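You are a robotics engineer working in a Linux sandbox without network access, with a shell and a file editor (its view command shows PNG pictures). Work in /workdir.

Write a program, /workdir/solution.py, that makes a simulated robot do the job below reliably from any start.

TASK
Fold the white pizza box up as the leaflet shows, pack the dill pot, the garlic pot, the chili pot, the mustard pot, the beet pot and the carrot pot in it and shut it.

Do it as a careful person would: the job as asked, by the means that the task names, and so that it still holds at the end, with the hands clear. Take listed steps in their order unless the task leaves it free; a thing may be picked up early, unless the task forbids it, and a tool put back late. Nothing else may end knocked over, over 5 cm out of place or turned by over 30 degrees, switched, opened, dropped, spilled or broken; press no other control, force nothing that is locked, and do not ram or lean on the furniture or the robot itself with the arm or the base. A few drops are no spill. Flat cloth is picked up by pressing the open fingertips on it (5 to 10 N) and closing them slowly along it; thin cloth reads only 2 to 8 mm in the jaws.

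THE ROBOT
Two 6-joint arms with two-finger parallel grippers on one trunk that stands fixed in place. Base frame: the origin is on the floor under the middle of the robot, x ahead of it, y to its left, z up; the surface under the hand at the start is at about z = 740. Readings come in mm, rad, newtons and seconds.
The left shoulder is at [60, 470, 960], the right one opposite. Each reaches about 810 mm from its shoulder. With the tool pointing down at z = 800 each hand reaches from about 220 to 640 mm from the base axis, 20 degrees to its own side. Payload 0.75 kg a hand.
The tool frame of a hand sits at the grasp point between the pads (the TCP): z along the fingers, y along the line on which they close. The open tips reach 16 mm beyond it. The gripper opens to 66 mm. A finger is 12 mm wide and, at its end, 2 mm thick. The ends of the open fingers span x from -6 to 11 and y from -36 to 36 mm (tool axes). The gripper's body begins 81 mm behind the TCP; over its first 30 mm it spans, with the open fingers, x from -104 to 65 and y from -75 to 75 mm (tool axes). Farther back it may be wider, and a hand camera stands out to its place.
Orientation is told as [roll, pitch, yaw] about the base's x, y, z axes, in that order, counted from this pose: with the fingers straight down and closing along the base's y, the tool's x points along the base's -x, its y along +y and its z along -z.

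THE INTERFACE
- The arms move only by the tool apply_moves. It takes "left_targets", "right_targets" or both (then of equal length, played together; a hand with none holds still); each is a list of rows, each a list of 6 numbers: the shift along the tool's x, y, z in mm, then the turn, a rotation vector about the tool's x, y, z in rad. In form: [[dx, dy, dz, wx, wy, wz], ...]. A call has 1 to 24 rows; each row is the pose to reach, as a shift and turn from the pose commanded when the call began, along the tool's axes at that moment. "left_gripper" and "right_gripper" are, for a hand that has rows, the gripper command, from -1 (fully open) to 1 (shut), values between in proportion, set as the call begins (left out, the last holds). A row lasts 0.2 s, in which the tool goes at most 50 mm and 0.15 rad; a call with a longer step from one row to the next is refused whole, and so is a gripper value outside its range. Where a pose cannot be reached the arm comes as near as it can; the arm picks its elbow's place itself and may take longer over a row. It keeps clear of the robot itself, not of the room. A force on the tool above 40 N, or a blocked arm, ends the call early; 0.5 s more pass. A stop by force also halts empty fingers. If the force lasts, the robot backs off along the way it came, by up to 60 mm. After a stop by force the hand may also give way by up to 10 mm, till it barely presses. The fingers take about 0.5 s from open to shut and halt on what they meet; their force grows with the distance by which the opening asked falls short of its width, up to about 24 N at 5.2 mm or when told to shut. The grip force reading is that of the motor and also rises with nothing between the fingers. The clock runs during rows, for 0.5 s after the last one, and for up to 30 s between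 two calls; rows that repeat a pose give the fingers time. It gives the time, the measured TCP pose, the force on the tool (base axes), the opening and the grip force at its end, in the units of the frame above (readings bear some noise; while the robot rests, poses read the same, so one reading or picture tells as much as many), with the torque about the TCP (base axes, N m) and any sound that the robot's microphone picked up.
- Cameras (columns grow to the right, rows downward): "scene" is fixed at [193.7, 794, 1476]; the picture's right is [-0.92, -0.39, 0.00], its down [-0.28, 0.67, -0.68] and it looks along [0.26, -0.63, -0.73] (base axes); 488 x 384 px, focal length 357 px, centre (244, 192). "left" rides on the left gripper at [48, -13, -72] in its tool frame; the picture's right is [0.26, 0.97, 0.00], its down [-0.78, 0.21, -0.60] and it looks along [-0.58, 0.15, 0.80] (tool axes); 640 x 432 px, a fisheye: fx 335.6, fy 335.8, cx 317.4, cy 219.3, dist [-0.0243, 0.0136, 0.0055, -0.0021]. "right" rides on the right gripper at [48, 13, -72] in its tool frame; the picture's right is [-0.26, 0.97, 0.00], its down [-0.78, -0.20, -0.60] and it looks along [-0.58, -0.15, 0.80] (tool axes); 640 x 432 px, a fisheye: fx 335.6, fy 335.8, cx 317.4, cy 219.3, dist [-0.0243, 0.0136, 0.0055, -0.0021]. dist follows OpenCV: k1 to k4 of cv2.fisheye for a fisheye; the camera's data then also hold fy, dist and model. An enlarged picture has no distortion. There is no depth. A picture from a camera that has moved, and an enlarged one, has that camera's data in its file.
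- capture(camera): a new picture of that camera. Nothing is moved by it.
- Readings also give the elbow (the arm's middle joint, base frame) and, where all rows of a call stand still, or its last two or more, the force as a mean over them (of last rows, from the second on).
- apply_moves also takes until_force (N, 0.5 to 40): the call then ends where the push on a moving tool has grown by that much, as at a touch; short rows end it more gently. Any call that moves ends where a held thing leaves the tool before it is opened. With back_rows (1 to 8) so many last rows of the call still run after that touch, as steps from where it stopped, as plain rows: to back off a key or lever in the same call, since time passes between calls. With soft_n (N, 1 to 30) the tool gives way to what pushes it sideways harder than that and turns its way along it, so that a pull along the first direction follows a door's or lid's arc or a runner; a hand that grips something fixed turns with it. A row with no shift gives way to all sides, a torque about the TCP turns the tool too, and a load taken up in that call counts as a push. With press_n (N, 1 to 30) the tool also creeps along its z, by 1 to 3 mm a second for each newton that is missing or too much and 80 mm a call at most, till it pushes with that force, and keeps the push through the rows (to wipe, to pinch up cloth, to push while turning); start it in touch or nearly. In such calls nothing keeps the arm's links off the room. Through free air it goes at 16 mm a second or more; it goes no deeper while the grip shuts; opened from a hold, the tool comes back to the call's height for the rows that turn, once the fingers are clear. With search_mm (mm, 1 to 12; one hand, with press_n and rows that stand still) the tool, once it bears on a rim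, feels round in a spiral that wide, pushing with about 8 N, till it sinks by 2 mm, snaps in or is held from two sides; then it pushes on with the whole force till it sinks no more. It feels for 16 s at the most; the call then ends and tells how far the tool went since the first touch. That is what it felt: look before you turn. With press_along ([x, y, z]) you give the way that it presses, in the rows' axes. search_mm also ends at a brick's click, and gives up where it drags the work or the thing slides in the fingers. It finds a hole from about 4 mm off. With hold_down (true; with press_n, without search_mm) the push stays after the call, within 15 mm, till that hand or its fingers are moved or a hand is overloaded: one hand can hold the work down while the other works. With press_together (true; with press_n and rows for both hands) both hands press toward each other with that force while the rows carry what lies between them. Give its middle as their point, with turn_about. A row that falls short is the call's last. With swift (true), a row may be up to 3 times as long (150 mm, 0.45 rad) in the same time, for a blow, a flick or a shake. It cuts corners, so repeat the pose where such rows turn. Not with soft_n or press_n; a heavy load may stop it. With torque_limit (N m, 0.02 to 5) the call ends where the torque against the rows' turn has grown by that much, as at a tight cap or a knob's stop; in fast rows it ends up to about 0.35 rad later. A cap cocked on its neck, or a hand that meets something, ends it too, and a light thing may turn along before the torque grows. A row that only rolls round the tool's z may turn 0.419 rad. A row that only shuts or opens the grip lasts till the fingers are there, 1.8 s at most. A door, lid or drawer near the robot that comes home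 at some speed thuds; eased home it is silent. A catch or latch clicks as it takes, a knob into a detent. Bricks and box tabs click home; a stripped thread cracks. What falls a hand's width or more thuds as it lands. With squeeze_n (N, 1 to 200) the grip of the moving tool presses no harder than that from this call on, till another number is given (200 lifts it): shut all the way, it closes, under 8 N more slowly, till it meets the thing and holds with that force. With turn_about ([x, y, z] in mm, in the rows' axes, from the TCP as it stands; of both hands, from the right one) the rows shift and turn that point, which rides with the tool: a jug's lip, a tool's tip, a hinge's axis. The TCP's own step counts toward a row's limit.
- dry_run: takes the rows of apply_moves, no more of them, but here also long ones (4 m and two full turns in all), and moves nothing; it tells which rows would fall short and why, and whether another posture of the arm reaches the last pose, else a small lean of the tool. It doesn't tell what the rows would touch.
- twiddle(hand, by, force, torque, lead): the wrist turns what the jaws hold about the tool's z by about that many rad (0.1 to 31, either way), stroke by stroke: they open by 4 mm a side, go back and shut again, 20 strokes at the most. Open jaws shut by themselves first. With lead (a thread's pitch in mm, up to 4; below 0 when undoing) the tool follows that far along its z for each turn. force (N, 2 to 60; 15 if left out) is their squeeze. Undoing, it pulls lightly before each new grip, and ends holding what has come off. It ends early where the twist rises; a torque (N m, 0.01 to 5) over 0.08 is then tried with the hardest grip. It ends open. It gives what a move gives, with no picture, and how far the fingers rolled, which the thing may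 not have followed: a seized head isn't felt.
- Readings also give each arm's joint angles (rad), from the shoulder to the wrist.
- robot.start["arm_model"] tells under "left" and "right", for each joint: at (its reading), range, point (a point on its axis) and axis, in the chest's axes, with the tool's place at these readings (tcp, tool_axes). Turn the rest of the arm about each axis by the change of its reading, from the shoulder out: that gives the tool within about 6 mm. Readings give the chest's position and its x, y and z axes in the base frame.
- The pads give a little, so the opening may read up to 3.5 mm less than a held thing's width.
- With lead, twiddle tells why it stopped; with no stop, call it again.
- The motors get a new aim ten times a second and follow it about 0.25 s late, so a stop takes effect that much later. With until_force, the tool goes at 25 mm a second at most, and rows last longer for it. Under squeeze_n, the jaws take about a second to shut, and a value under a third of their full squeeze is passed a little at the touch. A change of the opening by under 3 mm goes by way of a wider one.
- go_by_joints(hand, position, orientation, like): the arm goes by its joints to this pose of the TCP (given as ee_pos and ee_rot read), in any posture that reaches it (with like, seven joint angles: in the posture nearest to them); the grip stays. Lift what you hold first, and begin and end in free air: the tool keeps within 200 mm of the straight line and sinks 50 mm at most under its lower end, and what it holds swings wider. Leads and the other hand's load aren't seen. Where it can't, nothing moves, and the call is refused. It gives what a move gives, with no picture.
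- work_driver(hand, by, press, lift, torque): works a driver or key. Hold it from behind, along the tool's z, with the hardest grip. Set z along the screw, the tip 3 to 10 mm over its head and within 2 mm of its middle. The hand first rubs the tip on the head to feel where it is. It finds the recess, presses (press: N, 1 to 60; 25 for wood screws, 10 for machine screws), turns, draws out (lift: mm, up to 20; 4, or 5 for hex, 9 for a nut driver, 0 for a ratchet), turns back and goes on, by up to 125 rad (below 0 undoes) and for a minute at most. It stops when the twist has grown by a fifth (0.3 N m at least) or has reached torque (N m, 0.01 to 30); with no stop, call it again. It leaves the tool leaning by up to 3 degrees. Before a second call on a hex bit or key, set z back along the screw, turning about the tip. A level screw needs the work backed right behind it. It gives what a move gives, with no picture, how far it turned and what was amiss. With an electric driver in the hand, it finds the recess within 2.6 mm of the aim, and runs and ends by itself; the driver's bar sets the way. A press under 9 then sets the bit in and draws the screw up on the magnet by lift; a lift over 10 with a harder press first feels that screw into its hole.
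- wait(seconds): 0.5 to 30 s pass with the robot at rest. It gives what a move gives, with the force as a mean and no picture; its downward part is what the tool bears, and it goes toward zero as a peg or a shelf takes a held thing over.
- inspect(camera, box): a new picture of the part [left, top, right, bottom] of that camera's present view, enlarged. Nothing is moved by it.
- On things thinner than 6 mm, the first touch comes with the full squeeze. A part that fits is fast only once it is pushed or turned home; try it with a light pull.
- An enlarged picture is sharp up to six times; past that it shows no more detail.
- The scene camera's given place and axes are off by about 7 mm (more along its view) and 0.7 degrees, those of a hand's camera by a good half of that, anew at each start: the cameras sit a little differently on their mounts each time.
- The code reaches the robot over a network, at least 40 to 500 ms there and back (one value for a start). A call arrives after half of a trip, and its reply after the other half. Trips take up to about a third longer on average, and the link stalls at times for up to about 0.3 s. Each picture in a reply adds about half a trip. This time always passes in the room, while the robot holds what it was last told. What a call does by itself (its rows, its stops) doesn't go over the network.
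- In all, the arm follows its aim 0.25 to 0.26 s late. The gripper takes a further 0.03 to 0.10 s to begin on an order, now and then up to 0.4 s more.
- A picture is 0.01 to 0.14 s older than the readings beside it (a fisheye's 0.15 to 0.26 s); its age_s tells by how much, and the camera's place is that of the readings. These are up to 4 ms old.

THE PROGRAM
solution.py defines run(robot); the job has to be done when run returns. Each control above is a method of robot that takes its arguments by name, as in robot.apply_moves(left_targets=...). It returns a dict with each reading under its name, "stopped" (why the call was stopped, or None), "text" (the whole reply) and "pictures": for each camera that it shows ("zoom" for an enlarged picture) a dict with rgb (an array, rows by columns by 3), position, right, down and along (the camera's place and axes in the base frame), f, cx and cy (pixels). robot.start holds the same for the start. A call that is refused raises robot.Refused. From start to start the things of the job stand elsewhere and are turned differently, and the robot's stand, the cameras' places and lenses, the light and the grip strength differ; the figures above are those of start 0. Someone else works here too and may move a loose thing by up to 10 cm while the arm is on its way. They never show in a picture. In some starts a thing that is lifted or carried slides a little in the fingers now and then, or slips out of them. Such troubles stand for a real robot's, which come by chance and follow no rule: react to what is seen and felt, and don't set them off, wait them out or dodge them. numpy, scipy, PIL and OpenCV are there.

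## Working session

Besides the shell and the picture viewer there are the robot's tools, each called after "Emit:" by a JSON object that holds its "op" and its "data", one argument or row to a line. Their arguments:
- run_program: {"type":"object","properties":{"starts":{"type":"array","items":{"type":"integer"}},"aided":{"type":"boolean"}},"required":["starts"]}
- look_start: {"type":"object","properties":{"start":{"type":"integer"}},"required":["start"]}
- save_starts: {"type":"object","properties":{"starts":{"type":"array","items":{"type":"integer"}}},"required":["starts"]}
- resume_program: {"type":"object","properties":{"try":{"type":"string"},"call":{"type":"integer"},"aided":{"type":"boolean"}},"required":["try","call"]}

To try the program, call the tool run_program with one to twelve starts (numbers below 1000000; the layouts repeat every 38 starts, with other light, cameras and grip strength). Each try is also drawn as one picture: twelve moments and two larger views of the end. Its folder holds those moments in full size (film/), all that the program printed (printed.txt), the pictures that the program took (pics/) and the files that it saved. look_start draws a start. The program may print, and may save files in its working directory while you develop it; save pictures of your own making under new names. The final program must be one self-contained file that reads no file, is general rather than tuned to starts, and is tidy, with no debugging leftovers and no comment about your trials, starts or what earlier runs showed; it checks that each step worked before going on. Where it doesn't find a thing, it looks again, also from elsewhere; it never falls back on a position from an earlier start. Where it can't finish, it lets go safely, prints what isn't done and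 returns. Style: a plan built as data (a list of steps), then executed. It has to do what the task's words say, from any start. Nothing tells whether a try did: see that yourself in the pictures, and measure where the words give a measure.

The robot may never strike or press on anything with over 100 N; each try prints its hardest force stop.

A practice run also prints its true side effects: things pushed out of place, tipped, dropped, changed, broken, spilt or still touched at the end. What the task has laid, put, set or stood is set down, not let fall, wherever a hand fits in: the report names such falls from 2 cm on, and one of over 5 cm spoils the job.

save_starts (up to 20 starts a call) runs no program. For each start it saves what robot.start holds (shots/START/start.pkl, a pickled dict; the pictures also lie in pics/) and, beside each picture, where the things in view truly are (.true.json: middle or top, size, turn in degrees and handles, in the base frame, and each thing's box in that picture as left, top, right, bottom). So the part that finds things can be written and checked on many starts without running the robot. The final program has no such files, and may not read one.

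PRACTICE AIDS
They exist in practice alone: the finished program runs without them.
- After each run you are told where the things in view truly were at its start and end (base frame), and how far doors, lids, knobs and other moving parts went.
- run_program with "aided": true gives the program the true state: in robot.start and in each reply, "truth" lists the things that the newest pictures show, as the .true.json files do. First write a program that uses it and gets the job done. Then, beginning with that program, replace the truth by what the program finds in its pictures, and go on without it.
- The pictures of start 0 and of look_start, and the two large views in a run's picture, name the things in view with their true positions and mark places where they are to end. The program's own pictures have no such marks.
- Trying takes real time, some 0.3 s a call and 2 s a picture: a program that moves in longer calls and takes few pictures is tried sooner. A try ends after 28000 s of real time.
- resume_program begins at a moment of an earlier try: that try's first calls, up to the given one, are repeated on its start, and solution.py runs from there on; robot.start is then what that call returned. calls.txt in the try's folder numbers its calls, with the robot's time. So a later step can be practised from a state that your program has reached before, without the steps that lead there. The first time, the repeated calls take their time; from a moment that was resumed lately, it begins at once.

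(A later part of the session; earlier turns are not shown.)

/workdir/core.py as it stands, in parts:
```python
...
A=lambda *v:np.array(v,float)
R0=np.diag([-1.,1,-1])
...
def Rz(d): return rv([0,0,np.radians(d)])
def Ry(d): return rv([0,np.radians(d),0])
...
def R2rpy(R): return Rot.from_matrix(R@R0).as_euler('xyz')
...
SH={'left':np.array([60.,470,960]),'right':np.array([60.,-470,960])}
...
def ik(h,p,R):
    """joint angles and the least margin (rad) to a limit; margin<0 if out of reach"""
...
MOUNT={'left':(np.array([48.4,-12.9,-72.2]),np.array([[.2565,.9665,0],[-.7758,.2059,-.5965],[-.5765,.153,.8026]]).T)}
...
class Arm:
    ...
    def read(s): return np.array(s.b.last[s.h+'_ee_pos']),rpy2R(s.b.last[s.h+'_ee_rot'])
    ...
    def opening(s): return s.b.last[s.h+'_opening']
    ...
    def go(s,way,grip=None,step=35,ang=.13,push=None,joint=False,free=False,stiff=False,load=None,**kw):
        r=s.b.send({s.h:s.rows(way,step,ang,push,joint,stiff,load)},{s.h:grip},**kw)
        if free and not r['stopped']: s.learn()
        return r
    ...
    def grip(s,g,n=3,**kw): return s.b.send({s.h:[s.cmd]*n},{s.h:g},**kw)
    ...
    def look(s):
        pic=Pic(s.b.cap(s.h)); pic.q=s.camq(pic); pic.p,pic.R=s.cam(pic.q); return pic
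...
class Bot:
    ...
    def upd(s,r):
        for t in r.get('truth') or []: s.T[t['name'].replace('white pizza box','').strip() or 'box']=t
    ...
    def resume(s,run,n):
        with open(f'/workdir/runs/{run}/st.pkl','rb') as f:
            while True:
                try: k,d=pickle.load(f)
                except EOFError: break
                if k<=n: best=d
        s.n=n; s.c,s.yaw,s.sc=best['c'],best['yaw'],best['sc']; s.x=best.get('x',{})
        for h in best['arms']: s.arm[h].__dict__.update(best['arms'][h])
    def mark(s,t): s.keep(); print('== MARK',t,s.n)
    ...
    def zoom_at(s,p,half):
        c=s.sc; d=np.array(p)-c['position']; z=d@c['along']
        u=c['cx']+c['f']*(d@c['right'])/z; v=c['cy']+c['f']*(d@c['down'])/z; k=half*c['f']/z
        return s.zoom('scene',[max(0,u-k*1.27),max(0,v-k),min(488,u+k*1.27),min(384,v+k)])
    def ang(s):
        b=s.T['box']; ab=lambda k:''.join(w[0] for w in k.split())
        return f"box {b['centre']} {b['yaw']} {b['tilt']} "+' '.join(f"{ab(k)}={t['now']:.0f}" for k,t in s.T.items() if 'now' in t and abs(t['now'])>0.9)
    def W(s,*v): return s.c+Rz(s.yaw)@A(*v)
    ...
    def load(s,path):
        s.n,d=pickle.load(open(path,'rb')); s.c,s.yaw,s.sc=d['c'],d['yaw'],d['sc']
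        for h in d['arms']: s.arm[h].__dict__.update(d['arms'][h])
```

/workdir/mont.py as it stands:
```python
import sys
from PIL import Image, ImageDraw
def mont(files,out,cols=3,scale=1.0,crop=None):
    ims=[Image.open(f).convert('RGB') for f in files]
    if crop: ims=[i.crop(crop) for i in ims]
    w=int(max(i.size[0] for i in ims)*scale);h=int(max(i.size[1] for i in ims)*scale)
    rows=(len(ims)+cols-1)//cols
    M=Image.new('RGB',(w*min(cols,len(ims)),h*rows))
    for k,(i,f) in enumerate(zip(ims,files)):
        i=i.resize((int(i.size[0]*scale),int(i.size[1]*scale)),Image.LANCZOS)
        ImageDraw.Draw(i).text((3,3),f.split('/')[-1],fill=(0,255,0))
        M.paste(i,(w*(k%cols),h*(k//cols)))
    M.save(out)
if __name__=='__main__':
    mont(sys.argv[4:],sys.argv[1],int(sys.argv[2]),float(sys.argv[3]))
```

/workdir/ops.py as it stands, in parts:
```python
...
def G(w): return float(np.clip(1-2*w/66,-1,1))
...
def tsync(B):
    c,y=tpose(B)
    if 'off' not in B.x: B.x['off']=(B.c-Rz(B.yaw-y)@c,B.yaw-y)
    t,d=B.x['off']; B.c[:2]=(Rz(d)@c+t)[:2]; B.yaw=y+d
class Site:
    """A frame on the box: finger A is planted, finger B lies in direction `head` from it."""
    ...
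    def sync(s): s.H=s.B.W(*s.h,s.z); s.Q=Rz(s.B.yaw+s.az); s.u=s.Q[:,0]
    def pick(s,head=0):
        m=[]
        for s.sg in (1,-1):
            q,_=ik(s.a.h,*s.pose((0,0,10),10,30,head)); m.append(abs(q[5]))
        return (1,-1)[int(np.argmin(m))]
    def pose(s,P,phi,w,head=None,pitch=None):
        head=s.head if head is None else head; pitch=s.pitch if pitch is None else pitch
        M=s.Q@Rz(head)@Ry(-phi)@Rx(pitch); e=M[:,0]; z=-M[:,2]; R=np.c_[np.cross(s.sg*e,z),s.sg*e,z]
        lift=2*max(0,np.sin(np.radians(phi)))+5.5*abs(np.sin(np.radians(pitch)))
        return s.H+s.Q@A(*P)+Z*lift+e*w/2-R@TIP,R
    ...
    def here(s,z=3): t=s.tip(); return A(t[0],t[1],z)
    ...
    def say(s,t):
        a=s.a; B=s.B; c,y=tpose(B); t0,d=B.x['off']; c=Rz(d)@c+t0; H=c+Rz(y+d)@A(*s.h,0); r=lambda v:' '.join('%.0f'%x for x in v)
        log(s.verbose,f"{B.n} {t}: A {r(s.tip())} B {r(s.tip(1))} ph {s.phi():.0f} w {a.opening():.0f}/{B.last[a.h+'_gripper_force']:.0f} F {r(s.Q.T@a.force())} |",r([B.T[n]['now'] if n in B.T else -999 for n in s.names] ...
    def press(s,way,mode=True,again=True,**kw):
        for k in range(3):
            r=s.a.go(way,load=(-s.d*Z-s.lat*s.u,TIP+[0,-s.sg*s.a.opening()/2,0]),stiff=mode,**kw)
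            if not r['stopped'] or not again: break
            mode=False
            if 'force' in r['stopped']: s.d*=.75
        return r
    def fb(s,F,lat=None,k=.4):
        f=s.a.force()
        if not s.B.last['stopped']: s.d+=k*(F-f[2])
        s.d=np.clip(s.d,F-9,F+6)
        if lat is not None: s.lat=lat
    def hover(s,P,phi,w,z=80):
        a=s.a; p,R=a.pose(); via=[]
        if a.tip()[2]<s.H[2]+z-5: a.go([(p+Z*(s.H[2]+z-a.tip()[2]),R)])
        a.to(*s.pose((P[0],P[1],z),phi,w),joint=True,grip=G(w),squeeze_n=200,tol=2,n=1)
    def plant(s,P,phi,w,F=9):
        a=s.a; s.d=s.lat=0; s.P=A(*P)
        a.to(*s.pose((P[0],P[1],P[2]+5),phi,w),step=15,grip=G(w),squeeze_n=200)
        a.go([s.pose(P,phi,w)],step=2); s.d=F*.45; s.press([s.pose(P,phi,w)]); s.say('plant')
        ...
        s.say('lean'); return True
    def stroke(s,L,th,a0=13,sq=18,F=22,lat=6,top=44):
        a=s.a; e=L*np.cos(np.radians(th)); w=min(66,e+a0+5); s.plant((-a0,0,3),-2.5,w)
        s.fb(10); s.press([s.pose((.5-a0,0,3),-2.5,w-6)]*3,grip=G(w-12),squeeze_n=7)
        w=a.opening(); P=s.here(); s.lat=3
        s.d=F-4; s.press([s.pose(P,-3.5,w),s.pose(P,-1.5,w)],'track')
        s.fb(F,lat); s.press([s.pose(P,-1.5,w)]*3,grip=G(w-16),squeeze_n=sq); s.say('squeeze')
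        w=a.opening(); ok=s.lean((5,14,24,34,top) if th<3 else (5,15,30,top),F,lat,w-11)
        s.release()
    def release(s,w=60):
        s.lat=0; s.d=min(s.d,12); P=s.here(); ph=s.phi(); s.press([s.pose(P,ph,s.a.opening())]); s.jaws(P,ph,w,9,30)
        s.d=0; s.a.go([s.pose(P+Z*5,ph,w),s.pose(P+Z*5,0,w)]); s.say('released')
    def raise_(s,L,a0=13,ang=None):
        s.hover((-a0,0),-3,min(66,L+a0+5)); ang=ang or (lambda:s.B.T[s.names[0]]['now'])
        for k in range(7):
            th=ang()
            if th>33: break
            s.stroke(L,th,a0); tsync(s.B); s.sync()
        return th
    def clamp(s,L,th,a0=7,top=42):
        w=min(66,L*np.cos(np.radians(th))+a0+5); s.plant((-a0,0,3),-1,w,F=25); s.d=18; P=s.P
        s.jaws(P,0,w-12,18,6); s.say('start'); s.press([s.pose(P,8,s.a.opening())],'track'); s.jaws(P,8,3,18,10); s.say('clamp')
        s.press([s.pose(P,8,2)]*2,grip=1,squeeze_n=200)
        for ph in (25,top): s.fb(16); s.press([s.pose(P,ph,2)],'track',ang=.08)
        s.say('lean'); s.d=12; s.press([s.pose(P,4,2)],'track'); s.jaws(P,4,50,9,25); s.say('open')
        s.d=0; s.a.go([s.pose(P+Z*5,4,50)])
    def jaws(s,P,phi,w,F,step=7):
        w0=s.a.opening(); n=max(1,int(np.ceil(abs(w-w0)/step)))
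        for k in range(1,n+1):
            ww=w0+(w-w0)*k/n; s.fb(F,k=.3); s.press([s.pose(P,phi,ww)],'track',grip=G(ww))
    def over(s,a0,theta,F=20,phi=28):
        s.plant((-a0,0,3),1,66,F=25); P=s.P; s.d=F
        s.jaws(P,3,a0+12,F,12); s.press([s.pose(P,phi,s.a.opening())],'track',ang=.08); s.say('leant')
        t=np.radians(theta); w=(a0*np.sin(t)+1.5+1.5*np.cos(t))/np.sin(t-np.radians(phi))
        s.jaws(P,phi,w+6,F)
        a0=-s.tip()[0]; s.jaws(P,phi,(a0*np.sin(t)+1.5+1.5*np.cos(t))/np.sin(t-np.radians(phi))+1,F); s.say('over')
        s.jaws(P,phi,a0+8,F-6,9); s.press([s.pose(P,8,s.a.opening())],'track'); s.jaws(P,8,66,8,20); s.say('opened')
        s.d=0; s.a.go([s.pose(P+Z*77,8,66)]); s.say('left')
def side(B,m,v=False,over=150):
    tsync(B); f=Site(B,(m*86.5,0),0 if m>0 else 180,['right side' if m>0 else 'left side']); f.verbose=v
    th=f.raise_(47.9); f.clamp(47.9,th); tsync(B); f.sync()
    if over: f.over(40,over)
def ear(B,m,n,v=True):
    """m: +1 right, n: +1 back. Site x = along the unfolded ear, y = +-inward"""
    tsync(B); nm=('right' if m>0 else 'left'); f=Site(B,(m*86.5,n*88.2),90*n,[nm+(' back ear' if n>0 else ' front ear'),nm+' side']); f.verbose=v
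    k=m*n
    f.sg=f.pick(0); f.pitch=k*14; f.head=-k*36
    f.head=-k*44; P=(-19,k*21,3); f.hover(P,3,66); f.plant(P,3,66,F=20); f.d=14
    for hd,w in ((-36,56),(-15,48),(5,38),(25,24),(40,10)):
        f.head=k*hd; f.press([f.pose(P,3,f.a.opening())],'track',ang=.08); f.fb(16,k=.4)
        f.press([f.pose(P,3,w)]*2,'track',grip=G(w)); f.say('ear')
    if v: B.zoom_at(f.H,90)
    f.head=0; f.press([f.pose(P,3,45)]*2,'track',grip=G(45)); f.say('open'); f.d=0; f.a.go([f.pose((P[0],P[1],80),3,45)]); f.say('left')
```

Emit:
{"op": "resume_program", "data": {
  "try": "014_start15",
  "call": 24,
  "aided": true
}}

```text
start 15: the program ran to its end; ended at 383 s after 262 calls; force stops 2, the hardest at 40 N; side effects: none; picture: runs/034_start15/film.png
truly, at the start (base frame, mm): white pizza box middle [395.0, 236.0, 741.0], turned -11.0 degrees; dill pot middle [514.0, -20.0, 752.0], turned -24.0 degrees; white pizza box inside top [396.0, 237.0, 743.0], turned -11.0 degrees; garlic pot middle [583.0, -192.0, 752.0], turned -119.0 degrees; chili pot middle [393.0, -92.0, 752.0], turned 168.0 degrees; mustard pot middle [468.0, -202.0, 752.0], turned -83.0 degrees; beet pot middle [368.0, -21.0, 752.0], turned 66.0 degrees; carrot pot middle [496.0, -120.0, 752.0], turned 120.0 degrees; white pizza box front wall middle [374.0, 122.0, 741.0], turned to -0.0 degrees (shut 90.0, open 0.0); white pizza box wall top middle [369.0, 95.0, 741.0], turned to -0.0 degrees (shut 90.0, open 0.0); white pizza box left side middle [286.0, 256.0, 741.0], turned to 0.0 degrees (shut 90.0, open 0.0); white pizza box left front ear middle [265.0, 140.0, 741.0], turned to -0.0 degrees (shut 90.0, open 0.0); white pizza box inner wall middle [364.0, 68.0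, 741.0], turned to 0.0 degrees (shut 90.0, open 0.0); white pizza box right side middle [504.0, 215.0, 741.0], turned to 0.0 degrees (shut 90.0, open 0.0); white pizza box right front ear middle [482.0, 100.0, 741.0], turned to -0.0 degrees (shut 90.0, open 0.0); white pizza box back wall middle [416.0, 349.0, 741.0], turned to -0.0 degrees (shut 90.0, open 0.0)
truly, at the end (base frame, mm): white pizza box middle [367.0, 250.0, 742.0], turned -15.0 degrees; dill pot middle [514.0, -20.0, 752.0], turned -24.0 degrees; white pizza box inside top [367.0, 251.0, 743.0], turned -15.0 degrees; garlic pot middle [583.0, -192.0, 752.0], turned -119.0 degrees; chili pot middle [393.0, -92.0, 752.0], turned 168.0 degrees; mustard pot middle [468.0, -202.0, 752.0], turned -83.0 degrees; beet pot middle [368.0, -21.0, 752.0], turned 66.0 degrees; carrot pot middle [496.0, -120.0, 752.0], turned 120.0 degrees; white pizza box right front ear middle [414.0, 132.0, 775.0], turned to 60.7 degrees (shut 90.0, open 0.0); white pizza box right side middle [461.0, 225.0, 763.0], turned to 61.9 degrees (shut 90.0, open 0.0); white pizza box front wall middle [338.0, 138.0, 742.0], turned to 0.4 degrees (shut 90.0, open 0.0); white pizza box wall top middle [331.0, 111.0, 742.0], turned to -0.1 degrees (shut 90.0, open 0.0); white pizza box inner wall middle [324.0, 85.0, 742.0], turned to -0.0 degrees (shut 90.0, open 0.0); white pizza box left front ear middle [248.0, 159.0, 765.0], turned to 0.2 degrees (shut 90.0, open 0.0); white pizza box left side middle [277.0, 273.0, 765.0], turned to 75.4 degrees (shut 90.0, open 0.0); white pizza box right back ear middle [491.0, 337.0, 762.0], turned to -0.9 degrees (shut 90.0, open 0.0)
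truly, parts that move: white pizza box front wall turns from 90 (shut) to 0 (open) degrees: -0 at the start, -0 to 0.7 on the way, 0.4 at the end; white pizza box wall top turns from 90 (shut) to 0 (open) degrees: -0 at the start, -0.2 to -0 on the way, -0.1 at the end; white pizza box left side turns from 90 (shut) to 0 (open) degrees: 0 at the start, 0 to 138.9 on the way, 75.4 at the end; white pizza box left front ear turns from 90 (shut) to 0 (open) degrees: -0 at the start, -8.6 to 0.3 on the way, 0.2 at the end; white pizza box inner wall turns from 90 (shut) to 0 (open) degrees: 0 at the start, -0.1 to 0 on the way, -0 at the end; white pizza box right side turns from 90 (shut) to 0 (open) degrees: 0 at the start, 0 to 136.3 on the way, 61.9 at the end; white pizza box right front ear turns from 90 (shut) to 0 (open) degrees: -0 at the start, -3.4 to 115.4 on the way, 60.7 at the end; white pizza box back wall turns from 90 (shut) to 0 (open) degrees: -0 at the start, -0 to 0.3 on the way, 0 at the end
F -5 2 6 | 65 | -4 -1 -0 
157 plant: A -41 1 3 B 24 1 4 ph 1 w 66/0 F 2 -1 17 | 65 | 0 0 0 
160 leant: A -38 0 3 B 6 -0 27 ph 28 w 50/0 F 4 -2 24 | 98 | 2 -1 -0 
165 over: A -34 -0 4 B -13 -0 16 ph 30 w 25/8 F 8 -3 23 | 139 | 2 -1 -0 
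171 opened: A -41 0 3 B 24 -0 12 ph 7 w 66/0 F -5 3 6 | 77 | -5 -0 0 
172 left: A -39 -1 79 B 26 -1 88 ph 8 w 66/0 F 0 1 -2 | 77 | -5 -1 0 
182 plant: A -12 -0 2 B 53 -0 -1 ph -2 w 66/0 F -2 1 5 | 0 | 0 0 0 
185 squeeze: A -12 -0 2 B 46 -1 0 ph -2 w 58/18 F 7 -0 20 | 2 | -1 0 0 
188 slip: A -17 0 3 B 21 0 19 ph 23 w 42/0 F 5 -1 22 | 7 | -9 1 1 
191 released: A -18 1 8 B 42 0 8 ph 0 w 60/0 F -3 1 1 | 7 | -14 1 0 
196 plant: A -11 -0 3 B 54 -1 0 ph -2 w 65/0 F 1 0 6 | 7 | 0 0 0 
199 squeeze: A -10 -0 2 B 46 -1 1 ph -1 w 56/16 F 11 -2 20 | 9 | -1 -0 0 
203 slip: A -21 0 4 B 11 1 34 ph 44 w 44/3 F 8 0 26 | 53 | -22 2 1 
206 released: A -21 1 7 B 39 1 7 ph 0 w 60/0 F -3 2 1 | 24 | -24 2 1 
213 plant: A -14 0 3 B 48 1 -0 ph -3 w 62/0 F -0 -0 7 | 24 | -0 0 -0 
216 squeeze: A -10 1 2 B 34 0 1 ph -2 w 44/11 F 9 -1 18 | 32 | -5 0 -0 
220 lean: A -21 1 3 B 6 1 29 ph 43 w 37/0 F 8 -0 25 | 84 | -16 2 1 
223 released: A -22 2 8 B 38 2 8 ph 0 w 60/0 F -4 1 1 | 43 | -19 3 1 
229 plant: A -6 -1 3 B 40 -1 2 ph -1 w 46/0 F 1 0 12 | 43 | 0 0 0 
231 start: A -5 -1 2 B 30 -1 3 ph 1 w 35/0 F 8 -2 14 | 51 | 1 0 0 
236 clamp: A -8 1 3 B -3 1 4 ph 8 w 6/6 F 8 -2 15 | 92 | -5 2 0 
239 lean: A -10 -0 3 B -8 -0 4 ph 42 w 2/30 F 1 -2 26 | 126 | -8 2 1 
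242 open: A -13 -1 2 B 37 -2 5 ph 3 w 50/2 F -7 2 13 | 66 | -9 2 -1 
250 plant: A -40 -0 3 B 26 -1 4 ph 1 w 66/0 F 1 -1 16 | 66 | 0 0 0 
253 leant: A -42 -1 4 B 3 0 28 ph 28 w 51/0 F 5 -3 12 | 98 | -1 1 0 
258 over: A -43 0 4 B -18 0 17 ph 28 w 28/5 F 7 -3 14 | 136 | -3 2 0 
263 opened: A -47 2 3 B 19 -0 11 ph 7 w 66/0 F -7 3 22 | 75 | -8 2 0 
264 left: A -42 1 79 B 23 1 89 ph 8 w 66/0 F -0 -0 -2 | 75 | -9 2 -0 
== MARK sides 264
273 plant: A -17 -20 4 B 30 26 8 ph 3 w 66/0 F -0 -0 12 | -1 75 | 0 0 0 
275 ear: A -17 -20 4 B 28 12 8 ph 3 w 55/0 F 3 6 7 | 6 75 | 0 0 0 
277 ear: A -19 -21 4 B 28 -9 7 ph 3 w 48/0 F 3 4 8 | 42 75 | 1 1 0 
279 ear: A -19 -21 4 B 18 -25 6 ph 3 w 38/0 F 3 5 8 | 70 69 | 3 2 -0 
281 ear: A -19 -21 4 B 2 -31 5 ph 3 w 24/0 F 2 2 19 | 94 63 | 4 1 -0 
283 ear: A -18 -24 4 B -10 -30 5 ph 3 w 10/0 F -2 -7 22 | 115 62 | 7 -2 -4 
285 open: A -16 -22 4 B 28 -23 6 ph 3 w 45/0 F 4 6 10 | 62 62 | 6 1 -4 
286 left: A -20 -22 80 B 25 -22 82 ph 3 w 45/0 F 1 -0 -2 | 61 62 | 4 -0 -4 
== MARK ear 286
```

```bash
cd /workdir; head -26 runs/034_start15/printed.txt | cut -c1-100; python3 mont.py v/a.png 3 0.9 runs/034_start15/film/{10,11}*.png runs/034_start15/pics/*zoom.png
```

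```text
34 plant: A -14 -0 4 B 52 -1 1 ph -3 w 66/0 F -1 -2 15 | 0 | 0 0 0 
37 squeeze: A -8 -0 4 B 47 -1 2 ph -1 w 56/17 F 10 -2 22 | 0 | 1 0 -0 
39 slip: A -7 -1 4 B 34 -1 14 ph 14 w 42/0 F 4 0 13 | 0 | 2 0 -0 
42 released: A -8 -1 9 B 52 -1 9 ph -0 w 60/0 F -2 1 -2 | 0 | -0 -0 -1 
49 plant: A -13 0 4 B 52 -0 1 ph -3 w 66/0 F -0 -1 11 | 0 | 0 0 0 
52 squeeze: A -7 0 4 B 48 -0 2 ph -1 w 56/17 F 10 -2 22 | 1 | 1 0 -0 
55 slip: A -7 -1 3 B 32 -1 21 ph 24 w 43/0 F 9 -3 26 | 0 | 1 0 -0 
   TXT 57 stopped in row 1 (left hand): the force on the tool passed its limit at 40 N ; 
59 released: A -7 -1 8 B 53 -0 8 ph 0 w 60/0 F -2 1 -2 | 0 | -0 1 -0 
63 plant: A -14 1 4 B 52 1 1 ph -3 w 66/0 F 3 -0 13 | 0 | 0 0 0 
66 squeeze: A -9 1 3 B 47 1 2 ph -1 w 56/18 F 11 -3 26 | 2 | 0 0 0 
71 slip: A -5 0 4 B 26 -0 35 ph 44 w 44/0 F 9 -1 18 | 19 | -6 -0 -0 
74 released: A -6 1 8 B 55 1 8 ph -0 w 60/0 F -2 2 -3 | 19 | -6 -0 -0 
79 plant: A -14 1 4 B 50 1 1 ph -3 w 64/1 F 4 -2 14 | 19 | 0 0 0 
82 squeeze: A -12 1 3 B 42 1 2 ph -1 w 53/18 F 10 -1 23 | 20 | -1 0 0 
84 slip: A -6 1 4 B 35 1 15 ph 15 w 42/8 F 10 -0 21 | 38 | -5 0 0 
   TXT 86 stopped in row 1 (left hand): the force on the tool passed its limit at 40 N ; 
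88 released: A -5 1 8 B 54 1 8 ph 0 w 60/0 F -3 2 -2 | 19 | -8 0 -0 
95 plant: A -14 1 4 B 50 1 1 ph -3 w 64/1 F 3 -3 14 | 19 | 0 0 0 
98 squeeze: A -11 2 3 B 42 2 2 ph -1 w 53/18 F 10 0 23 | 21 | -1 1 0 
100 slip: A -7 1 4 B 34 1 15 ph 15 w 42/6 F 9 -2 19 | 38 | -7 0 0 
103 released: A -5 1 7 B 54 1 8 ph 0 w 59/0 F -2 2 -2 | 19 | -8 0 0 
106 plant: A -13 -1 4 B 50 -1 1 ph -3 w 64/0 F 0 1 14 | 19 | 0 0 0 
109 squeeze: A -8 -1 3 B 45 -1 2 ph -1 w 53/17 F 9 -1 21 | 20 | 2 -0 -0 
112 slip: A -3 -1 4 B 33 -1 25 ph 30 w 42/9 F 9 -1 22 | 54 | -2 -0 -0 
115 released: A -3 -1 8 B 57 -1 8 ph 0 w 60/0 F -2 2 -3 | 24 | -3 -0 -0 
```

View /workdir/v/a.png

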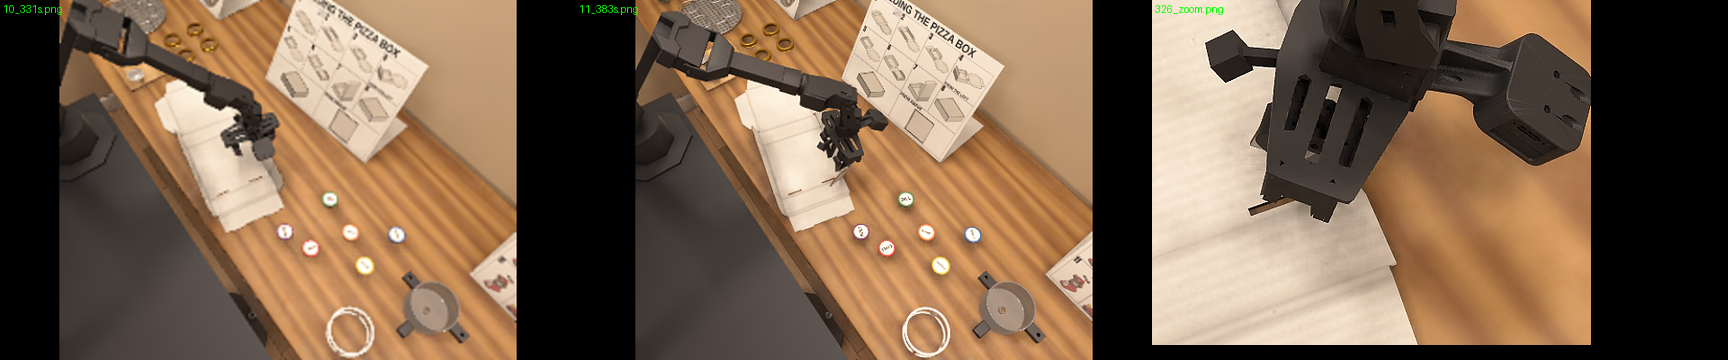

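```bash
cd /workdir; python3 - <<'E'
s=open('ops.py').read()
i=s.index("    def stroke("); j=s.index("    def release(")
s=s[:i]+'''    def stroke(s,L,th,a0=13,sq=16,F=22,lat=7,top=44,p0=-2.4):
        a=s.a; e=L*np.cos(np.radians(th)); w=min(66,e+a0+5); s.plant((-a0,0,3),-2.5,w)
        s.fb(10); s.press([s.pose((.5-a0,0,3),-2.5,w-6)]*3,grip=G(w-12),squeeze_n=7)
        w=a.opening(); P=s.here(); s.lat=4
        s.d=F-4; s.press([s.pose(P,p0-2,w),s.pose(P,p0,w)],'track')
        s.fb(F,lat); s.press([s.pose(P,p0,w)]*3,grip=G(w-20),squeeze_n=sq); s.say('squeeze')
        for phi in (4,14,24,34,top):
            s.fb(F,lat); s.press([s.pose(s.here(),phi,a.opening())],'track',False,ang=.06)
            if s.B.last[a.h+'_gripper_force']<4 and not s.B.last['stopped']: break
        s.say('lean'); s.release()
'''+s[j:]
s=s.replace("ang=ang or (lambda:s.B.T[s.names[0]]['now'])","ang=ang or (lambda:sum(s.B.T[n]['now'] for n in s.names))")
i=s.index("def ear(")
s=s[:i]+'''def ear(B,m,n,v=True):
    """m: +1 right, n: +1 back. Site x = along the unfolded ear, y = +-inward"""
    tsync(B); nm=('right' if m>0 else 'left'); f=Site(B,(m*86.5,n*88.2),90*n,[nm+(' back ear' if n>0 else ' front ear'),nm+' side']); f.verbose=v
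    k=m*n; f.sg=f.pick(0); f.head=-k*52; P=(-23,k*23,3); f.hover(P,3,66); f.plant(P,3,66,F=20); f.d=16
    for hd,w in ((-40,58),(-20,48),(5,38),(25,24),(42,9)):
        f.head=k*hd; f.press([f.pose(P,3,f.a.opening())],'track',ang=.08); f.fb(18)
        f.press([f.pose(P,3,w)]*2,'track',grip=G(w)); f.say('ear')
    f.head=k*15; f.press([f.pose(P,3,9)],'track'); f.jaws(P,3,50,10,22); f.d=0; f.a.go([f.pose((P[0],P[1],85),3,50)]); f.verbose=True; f.say('left')
def shot(B,name,at=(0,0),spin=0,hgt=200,tilt=10):
    a=B.L; t=B.W(*at,0); sh=SH['left']; p,R=a.pose()
    if p[2]<830: a.go([(A(p[0],p[1],840),R)])
    R=Rz(B.yaw+spin)@Ry(tilt)@R0; look=R@MOUNT['left'][1][:,2]; p0=t-look*hgt/-look[2]-R@MOUNT['left'][0]
    for shift in range(0,300,20):
        p=p0+(sh-t)*[1,1,0]/np.linalg.norm((sh-t)[:2])*shift; p[0]=max(p[0],260)
        if ik('left',p,R)[1]>.1: break
    a.go([(p,R)],joint=True,free=True,grip=-1); a.grip(-1,1); pic=a.look(); tsync(B)
    pickle.dump((pic.d,pic.p,pic.R,B.c,B.yaw,B.T),open(f'shot_{name}.pkl','wb')); cv2.imwrite(f'shot_{name}.png',pic.rgb[...,::-1]); return pic
'''
s=s.replace("tsync(B); f.sync()\n    if over","tsync(B); f.sync()\n    if over").replace("s.d=0; s.a.go([s.pose(P+Z*77,8,66)]); s.say('left')","s.d=0; s.a.go([s.pose(P+Z*77,8,66)]); s.verbose=True; s.say('left')")
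open('ops.py','w').write(s)
E
cat > solution.py <<'E'
import sys; sys.path.insert(0,'/workdir')
from ops import *
def run(robot):
    B=Bot(robot); B.load('/workdir/runs/014_start15/cal.pkl'); a=B.L
    side(B,-1); side(B,1); B.mark('sides'); shot(B,'sides')
    ear(B,1,-1); ear(B,-1,-1,False); ear(B,1,1,False); ear(B,-1,1,False); shot(B,'ears'); print(B.ang()); B.mark('ears')
    f=Site(B,(0,-143),-90,['wall top','inner wall','front wall']); th=f.raise_(48.5); shot(B,'inner',(0,-60)); B.mark('inner')
E
```

```text
(no output)
```

Emit:
{"op": "resume_program", "data": {
  "try": "014_start15",
  "call": 24,
  "aided": true
}}

```text
start 15: the program ran to its end; ended at 465 s after 328 calls; force stops 2, the hardest at 40 N; side effects: none; picture: runs/035_start15/film.png
truly, at the start (base frame, mm): white pizza box middle [395.0, 236.0, 741.0], turned -11.0 degrees; dill pot middle [514.0, -20.0, 752.0], turned -24.0 degrees; white pizza box inside top [396.0, 237.0, 743.0], turned -11.0 degrees; garlic pot middle [583.0, -192.0, 752.0], turned -119.0 degrees; chili pot middle [393.0, -92.0, 752.0], turned 168.0 degrees; mustard pot middle [468.0, -202.0, 752.0], turned -83.0 degrees; beet pot middle [368.0, -21.0, 752.0], turned 66.0 degrees; carrot pot middle [496.0, -120.0, 752.0], turned 120.0 degrees; white pizza box front wall middle [374.0, 122.0, 741.0], turned to -0.0 degrees (shut 90.0, open 0.0); white pizza box wall top middle [369.0, 95.0, 741.0], turned to -0.0 degrees (shut 90.0, open 0.0); white pizza box left side middle [286.0, 256.0, 741.0], turned to 0.0 degrees (shut 90.0, open 0.0); white pizza box left front ear middle [265.0, 140.0, 741.0], turned to -0.0 degrees (shut 90.0, open 0.0); white pizza box inner wall middle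 [364.0, 68.0, 741.0], turned to 0.0 degrees (shut 90.0, open 0.0); white pizza box right side middle [504.0, 215.0, 741.0], turned to 0.0 degrees (shut 90.0, open 0.0); white pizza box right front ear middle [482.0, 100.0, 741.0], turned to -0.0 degrees (shut 90.0, open 0.0); white pizza box back wall middle [416.0, 349.0, 741.0], turned to -0.0 degrees (shut 90.0, open 0.0)
truly, at the end (base frame, mm): white pizza box middle [355.0, 285.0, 742.0], turned -10.0 degrees; dill pot middle [514.0, -20.0, 752.0], turned -24.0 degrees; white pizza box inside top [355.0, 287.0, 743.0], turned -10.0 degrees; garlic pot middle [583.0, -192.0, 752.0], turned -119.0 degrees; chili pot middle [393.0, -92.0, 752.0], turned 168.0 degrees; mustard pot middle [468.0, -202.0, 752.0], turned -83.0 degrees; beet pot middle [368.0, -21.0, 752.0], turned 66.0 degrees; carrot pot middle [496.0, -120.0, 752.0], turned 120.0 degrees; white pizza box left front ear middle [268.0, 199.0, 773.0], turned to 64.6 degrees (shut 90.0, open 0.0); white pizza box left side middle [261.0, 302.0, 764.0], turned to 69.1 degrees (shut 90.0, open 0.0); white pizza box front wall middle [334.0, 172.0, 742.0], turned to -0.0 degrees (shut 90.0, open 0.0); white pizza box wall top middle [329.0, 145.0, 742.0], turned to 1.3 degrees (shut 90.0, open 0.0); white pizza box inner wall middle [325.0, 122.0, 755.0], turned to 33.7 degrees (shut 90.0, open 0.0); white pizza box right front ear middle [409.0, 172.0, 774.0], turned to 60.6 degrees (shut 90.0, open 0.0); white pizza box left back ear middle [301.0, 396.0, 773.0], turned to 64.9 degrees (shut 90.0, open 0.0); white pizza box right side middle [450.0, 268.0, 763.0], turned to 64.9 degrees (shut 90.0, open 0.0)
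truly, parts that move: white pizza box front wall turns from 90 (shut) to 0 (open) degrees: -0 at the start, -0.4 to 0.7 on the way, -0 at the end; white pizza box wall top turns from 90 (shut) to 0 (open) degrees: -0 at the start, -0.5 to 11.9 on the way, 1.3 at the end; white pizza box left side turns from 90 (shut) to 0 (open) degrees: 0 at the start, 0 to 137.6 on the way, 69.1 at the end; white pizza box left front ear turns from 90 (shut) to 0 (open) degrees: -0 at the start, -5.2 to 122.6 on the way, 64.6 at the end; white pizza box inner wall turns from 90 (shut) to 0 (open) degrees: 0 at the start, -0.2 to 68.6 on the way, 33.7 at the end; white pizza box right side turns from 90 (shut) to 0 (open) degrees: 0 at the start, 0 to 130.1 on the way, 64.9 at the end; white pizza box right front ear turns from 90 (shut) to 0 (open) degrees: -0 at the start, -0 to 116.9 on the way, 60.6 at the end; white pizza box back wall turns from 90 (shut) to 0 (open) degrees: -0 at the start, -0.1 to 0.3 on the way, -0.1 at the end
   TXT 37 stopped in row 2 (left hand): the force on the tool passed its limit at 40 N ; 
   TXT 89 stopped in row 1 (left hand): the held thing left the tool; 
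   TXT 116 stopped in row 1 (left hand): the force on the tool passed its limit at 40 N ; 
121 left: A -41 -2 80 B 24 -2 90 ph 8 w 66/0 F -1 0 -2 | 73 | -24 -2 1 
   TXT 140 stopped in row 1 (left hand): the held thing left the tool; 
   TXT 174 stopped in row 1 (left hand): the held thing left the tool; 
   TXT 177 stopped in row 1 (left hand): the held thing left the tool; 
204 left: A -42 1 79 B 23 1 89 ph 8 w 66/0 F -0 -1 -2 | 70 | -14 5 0 
== MARK sides 204
215 plant: A -24 -23 3 B 17 29 7 ph 3 w 66/0 F -0 0 16 | 0 70 | -0 0 0 
217 ear: A -24 -22 3 B 20 15 6 ph 3 w 57/0 F 2 4 11 | 10 77 | 0 0 0 
219 ear: A -23 -24 3 B 22 -7 6 ph 3 w 48/0 F 2 4 14 | 37 88 | 1 -1 -0 
221 ear: A -21 -25 3 B 16 -28 5 ph 3 w 38/0 F 3 3 14 | 72 83 | 1 -1 -1 
223 ear: A -20 -27 3 B 2 -37 4 ph 3 w 24/0 F 2 1 17 | 95 76 | 2 -2 -1 
225 ear: A -18 -30 3 B -11 -36 4 ph 3 w 9/0 F 0 -5 27 | 116 72 | 4 -4 -1 
229 left: A -25 -23 84 B 23 -36 86 ph 3 w 50/0 F 1 -0 -1 | 62 67 | -3 -2 -0 
252 left: A -24 22 85 B 25 36 88 ph 3 w 51/0 F 0 -0 -2 | 66 70 | -6 -4 -1 
274 left: A -26 24 84 B 22 37 87 ph 3 w 50/0 F -1 -1 -1 | 68 65 | -2 -0 0 
296 left: A -25 -23 86 B 24 -36 88 ph 2 w 50/0 F 0 -0 -2 | 66 69 | -3 4 -0 
box [350.0, 259.0, 742.0] -10.0 0 ls=69 rs=65 lbe=66 lfe=65 rbe=68 rfe=61
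== MARK ears 299
304 plant: A -12 1 4 B 53 0 1 ph -2 w 65/0 F -3 -3 16 | 0 -0 -0 | 0 0 0 
307 squeeze: A -8 0 3 B 48 0 1 ph -2 w 56/14 F 8 1 19 | 1 -0 -0 | -1 0 0 
312 lean: A -11 -2 4 B 22 -2 37 ph 44 w 46/13 F 10 0 23 | 6 46 -0 | -10 -2 -0 
315 released: A -11 -3 8 B 48 -3 8 ph 0 w 59/0 F -2 -1 1 | -0 20 -0 | -13 -3 -0 
322 plant: A -12 1 4 B 52 1 1 ph -2 w 64/0 F -3 -4 10 | -0 20 -0 | 0 0 0 
325 squeeze: A -8 2 3 B 44 2 1 ph -2 w 52/15 F 10 3 19 | 1 21 -0 | -0 1 0 
330 lean: A -9 -0 5 B 19 -0 31 ph 44 w 38/12 F 7 0 25 | 2 68 -0 | -11 -1 -0 
333 released: A -9 -1 8 B 51 -0 8 ph 0 w 60/0 F -3 -1 1 | -0 34 -0 | -11 -0 -0 
340 plant: A -12 1 4 B 47 2 1 ph -2 w 59/1 F -3 -4 11 | 0 34 -0 | 0 0 0 
343 squeeze: A -10 2 3 B 20 3 2 ph -3 w 30/3 F 2 -3 24 | 8 57 -0 | 2 2 0 
344 lean: A -11 2 3 B 17 2 5 ph 4 w 28/0 F 8 2 18 | 10 63 -0 | 1 1 0 
348 released: A -11 2 8 B 49 3 9 ph 0 w 60/0 F -2 -2 0 | 1 34 -0 | -3 2 0 
== MARK inner 352
```

```bash
cd /workdir; python3 mont.py v/a.png 3 0.9 runs/035_start15/shot_{sides,ears,inner}.png; grep -E "lean|squeeze" runs/035_start15/log.txt | head -20 | cut -c1-100
```

```text
36 squeeze: A -9 1 3 B 46 2 1 ph -2 w 54/14 F 10 -2 22 | 1 | -1 -0 -0 
38 lean: A -11 1 4 B 39 1 16 ph 14 w 52/0 F 6 -1 21 | 1 | -5 0 -0 
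51 squeeze: A -7 -1 3 B 46 -1 1 ph -2 w 53/13 F 10 -1 24 | 2 | -1 0 -0 
56 lean: A -3 -2 4 B 30 -2 35 ph 44 w 45/15 F 8 -2 22 | 48 | -3 1 0 
69 squeeze: A -8 -0 3 B 43 -1 2 ph -2 w 51/15 F 10 -2 23 | 21 | 1 0 -0 
74 lean: A -3 -1 4 B 25 -1 32 ph 44 w 40/15 F 8 -1 24 | 69 | -3 0 0 
95 lean: A -5 1 3 B -2 1 6 ph 42 w 4/9 F 8 -3 16 | 122 | -4 2 -0 
109 leant: A -37 -1 3 B 8 -1 28 ph 29 w 51/0 F 4 -2 25 | 96 | 2 -0 -0 
134 squeeze: A -12 0 2 B 43 1 -1 ph -3 w 55/15 F 8 0 21 | 1 | -4 1 0 
139 lean: A -30 2 4 B 3 3 34 ph 43 w 45/15 F 10 -2 21 | 46 | -30 4 2 
153 squeeze: A -11 -0 2 B 43 -0 1 ph -2 w 54/14 F 8 -1 19 | 19 | -1 1 0 
158 lean: A -22 0 4 B 7 1 32 ph 44 w 41/14 F 7 0 26 | 67 | -22 3 1 
181 lean: A -9 0 3 B -8 0 4 ph 41 w 2/30 F -1 -2 24 | 125 | -8 2 0 
194 leant: A -42 -1 4 B 3 -0 28 ph 28 w 51/0 F 5 -3 14 | 96 | -2 2 0 
307 squeeze: A -8 0 3 B 48 0 1 ph -2 w 56/14 F 8 1 19 | 1 -0 -0 | -1 0 0 
312 lean: A -11 -2 4 B 22 -2 37 ph 44 w 46/13 F 10 0 23 | 6 46 -0 | -10 -2 -0 
325 squeeze: A -8 2 3 B 44 2 1 ph -2 w 52/15 F 10 3 19 | 1 21 -0 | -0 1 0 
330 lean: A -9 -0 5 B 19 -0 31 ph 44 w 38/12 F 7 0 25 | 2 68 -0 | -11 -1 -0 
343 squeeze: A -10 2 3 B 20 3 2 ph -3 w 30/3 F 2 -3 24 | 8 57 -0 | 2 2 0 
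344 lean: A -11 2 3 B 17 2 5 ph 4 w 28/0 F 8 2 18 | 10 63 -0 | 1 1 0 
```

View /workdir/v/a.png

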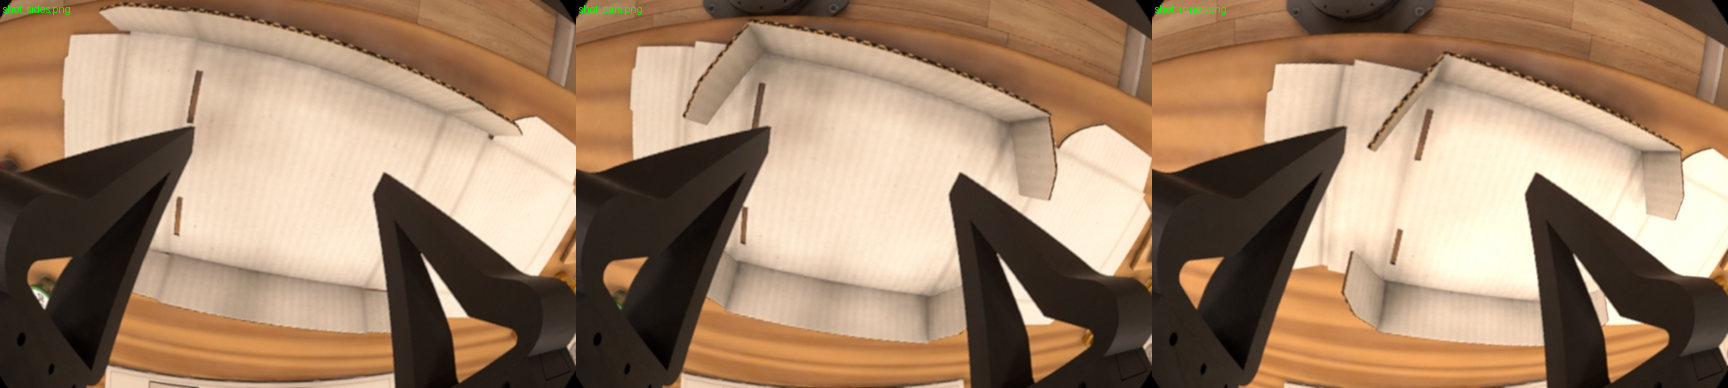

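```bash
cd /workdir; cat >> ops.py <<'E'
def anchor(B,h='left'):
    a=B.arm[h]; p,R=a.read(); p=p+Z*20
    B.last=B.r.go_by_joints(hand=h,position=p.tolist(),orientation=R2rpy(R).tolist()); B.n+=1; B.upd(B.last); a.cmd=(p,R); a.dir=np.zeros(6)
E
cat > solution.py <<'E'
import sys; sys.path.insert(0,'/workdir')
from ops import *
def run(robot):
    B=Bot(robot); B.resume('035_start15',352); a=B.L; anchor(B); shot(B,'a'); print(B.ang())
E
```

```text
(no output)
```

Emit:
{"op": "resume_program", "data": {
  "try": "035_start15",
  "call": 352,
  "aided": true
}}

```text
start 15: the program ran to its end; ended at 454 s after 4 calls; force stops 4, the hardest at 42 N; side effects: none; picture: runs/036_start15/film.png
truly, at the start (base frame, mm): white pizza box middle [395.0, 236.0, 741.0], turned -11.0 degrees; dill pot middle [514.0, -20.0, 752.0], turned -24.0 degrees; white pizza box inside top [396.0, 237.0, 743.0], turned -11.0 degrees; garlic pot middle [583.0, -192.0, 752.0], turned -119.0 degrees; chili pot middle [393.0, -92.0, 752.0], turned 168.0 degrees; mustard pot middle [468.0, -202.0, 752.0], turned -83.0 degrees; beet pot middle [368.0, -21.0, 752.0], turned 66.0 degrees; carrot pot middle [496.0, -120.0, 752.0], turned 120.0 degrees; white pizza box front wall middle [374.0, 122.0, 741.0], turned to -0.0 degrees (shut 90.0, open 0.0); white pizza box wall top middle [369.0, 95.0, 741.0], turned to -0.0 degrees (shut 90.0, open 0.0); white pizza box left side middle [286.0, 256.0, 741.0], turned to 0.0 degrees (shut 90.0, open 0.0); white pizza box left front ear middle [265.0, 140.0, 741.0], turned to -0.0 degrees (shut 90.0, open 0.0); white pizza box inner wall middle [364.0, 68.0, 741.0], turned to 0.0 degrees (shut 90.0, open 0.0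); white pizza box right side middle [504.0, 215.0, 741.0], turned to 0.0 degrees (shut 90.0, open 0.0); white pizza box right front ear middle [482.0, 100.0, 741.0], turned to -0.0 degrees (shut 90.0, open 0.0); white pizza box back wall middle [416.0, 349.0, 741.0], turned to -0.0 degrees (shut 90.0, open 0.0)
truly, at the end (base frame, mm): white pizza box middle [355.0, 297.0, 742.0], turned -13.0 degrees; dill pot middle [514.0, -20.0, 752.0], turned -24.0 degrees; white pizza box inside top [356.0, 299.0, 743.0], turned -13.0 degrees; garlic pot middle [583.0, -192.0, 752.0], turned -119.0 degrees; chili pot middle [393.0, -92.0, 752.0], turned 168.0 degrees; mustard pot middle [468.0, -202.0, 752.0], turned -83.0 degrees; beet pot middle [368.0, -21.0, 752.0], turned 66.0 degrees; carrot pot middle [496.0, -120.0, 752.0], turned 120.0 degrees; white pizza box left side middle [247.0, 322.0, 743.0], turned to 4.3 degrees (shut 90.0, open 0.0); white pizza box left front ear middle [222.0, 207.0, 743.0], turned to 0.2 degrees (shut 90.0, open 0.0); white pizza box front wall middle [330.0, 184.0, 742.0], turned to -0.1 degrees (shut 90.0, open 0.0); white pizza box wall top middle [324.0, 158.0, 742.0], turned to 1.4 degrees (shut 90.0, open 0.0); white pizza box inner wall middle [319.0, 135.0, 755.0], turned to 32.0 degrees (shut 90.0, open 0.0); white pizza box left back ear middle [273.0, 434.0, 743.0], turned to 0.2 degrees (shut 90.0, open 0.0); white pizza box back wall middle [381.0, 410.0, 742.0], turned to 0.0 degrees (shut 90.0, open 0.0); white pizza box right side middle [463.0, 273.0, 742.0], turned to 0.3 degrees (shut 90.0, open 0.0)
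truly, parts that move: white pizza box front wall turns from 90 (shut) to 0 (open) degrees: -0 at the start, -0.4 to 0.5 on the way, -0.1 at the end; white pizza box wall top turns from 90 (shut) to 0 (open) degrees: -0 at the start, -0.8 to 10.2 on the way, 1.4 at the end; white pizza box left side turns from 90 (shut) to 0 (open) degrees: 0 at the start, 0 to 7.8 on the way, 4.3 at the end; white pizza box left front ear turns from 90 (shut) to 0 (open) degrees: -0 at the start, -0 to 0.7 on the way, 0.2 at the end; white pizza box inner wall turns from 90 (shut) to 0 (open) degrees: 0 at the start, -0.3 to 65.2 on the way, 32 at the end; white pizza box right side turns from 90 (shut) to 0 (open) degrees: 0 at the start, -0.1 to 6.1 on the way, 0.3 at the end; white pizza box right front ear turns from 90 (shut) to 0 (open) degrees: -0 at the start, -0 to 0.6 on the way, 0.4 at the end; white pizza box back wall turns from 90 (shut) to 0 (open) degrees: -0 at the start, -0 to 0.4 on the way, 0 at the end
box [355.0, 297.0, 742.0] -13.0 0 iw=32 wt=1 ls=4
```

```bash
cd /workdir; cat >> ops.py <<'E'
def now(B,*n): return [B.T[k]['now'] for k in n]
def chain(t1,t2,t3,r):
    """point on the inner wall's upper face, r from its hinge; site x outward, z up"""
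    d=lambda t:A(np.cos(np.radians(t)),0,np.sin(np.radians(t)))
    return Z*1.5+47.9*d(t1)+6.8*d(t1+t2)+r*d(t1+t2+t3)+1.5*d(t1+t2+t3-90)
FN=['front wall','wall top','inner wall','left front ear','right front ear','left side','right side']
def front(B,v=False):
    tsync(B); f=Site(B,(0,-144),-90,['wall top','inner wall']); f.verbose=v
    th=f.raise_(47.5); f.clamp(47.5,th,a0=9); tsync(B); f.sync(); f.over(38,146)
    tsync(B); f=Site(B,(0,-91.7),-90,FN); f.hover((-7,0),-2,66,z=90)
    for k in range(7):
        th=now(B,'front wall')[0]; e=56*np.cos(np.radians(th))
        if th>33: break
        f.stroke(56,th,a0=min(14,62-e)); tsync(B); f.sync()
    f.stroke(56,th,a0=62-e,sq=10,F=18,lat=2); f.say('up'); f.a.go([f.pose(f.here(100),0,60)])
    return f
def roll(B):
    tsync(B); f=Site(B,(0,-91.7),-90,FN); a=f.a; t1,t2,t3=now(B,*FN[:3]); r=37
    P=chain(t1,t2,t3,r); f.hover(P,25,58,z=P[2]+25); f.say('hover')
    for u in (0,.25,.5,.75,1):
        P=chain(t1+(90-t1)*u,t2,t3+(100-t3)*u,r); a.go([f.pose(P,25-10*u,58)],step=6); f.say('roll')
    for t,ph in ((115,8),(130,3),(142,0)):
        P=chain(90,t2,t,r); a.go([f.pose(P,ph,58)],step=6); f.say('down')
    B.zoom_at(f.H,110)
    for w in (44,34,24,16,6):
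        a.go([f.pose((min(P[0]+(58-w),4-w) if w<34 else P[0],0,18),0,w)]*2,grip=G(w)); f.say('pinch')
    a.grip(1,3); f.say('full'); B.zoom_at(f.H,110); return f
E
cat > solution.py <<'E'
import sys; sys.path.insert(0,'/workdir')
from ops import *
def run(robot):
    B=Bot(robot); B.load('/workdir/runs/014_start15/cal.pkl'); a=B.L
    side(B,-1); side(B,1)
    for m,n in ((1,-1),(-1,-1),(1,1),(-1,1)): ear(B,m,n,False)
    print(B.ang()); front(B); shot(B,'front',(0,-60)); print(B.ang())
    f=roll(B); w=a.opening(); P=f.here(18)
    for z in (12,6):
        P[2]=z; a.go([f.pose(P,0,w)],step=3); f.say('slide')
    a.go([f.pose(P,0,40)]*3,grip=G(40)); f.say('open'); shot(B,'rolled',(0,-60))
E
```

```text
(no output)
```

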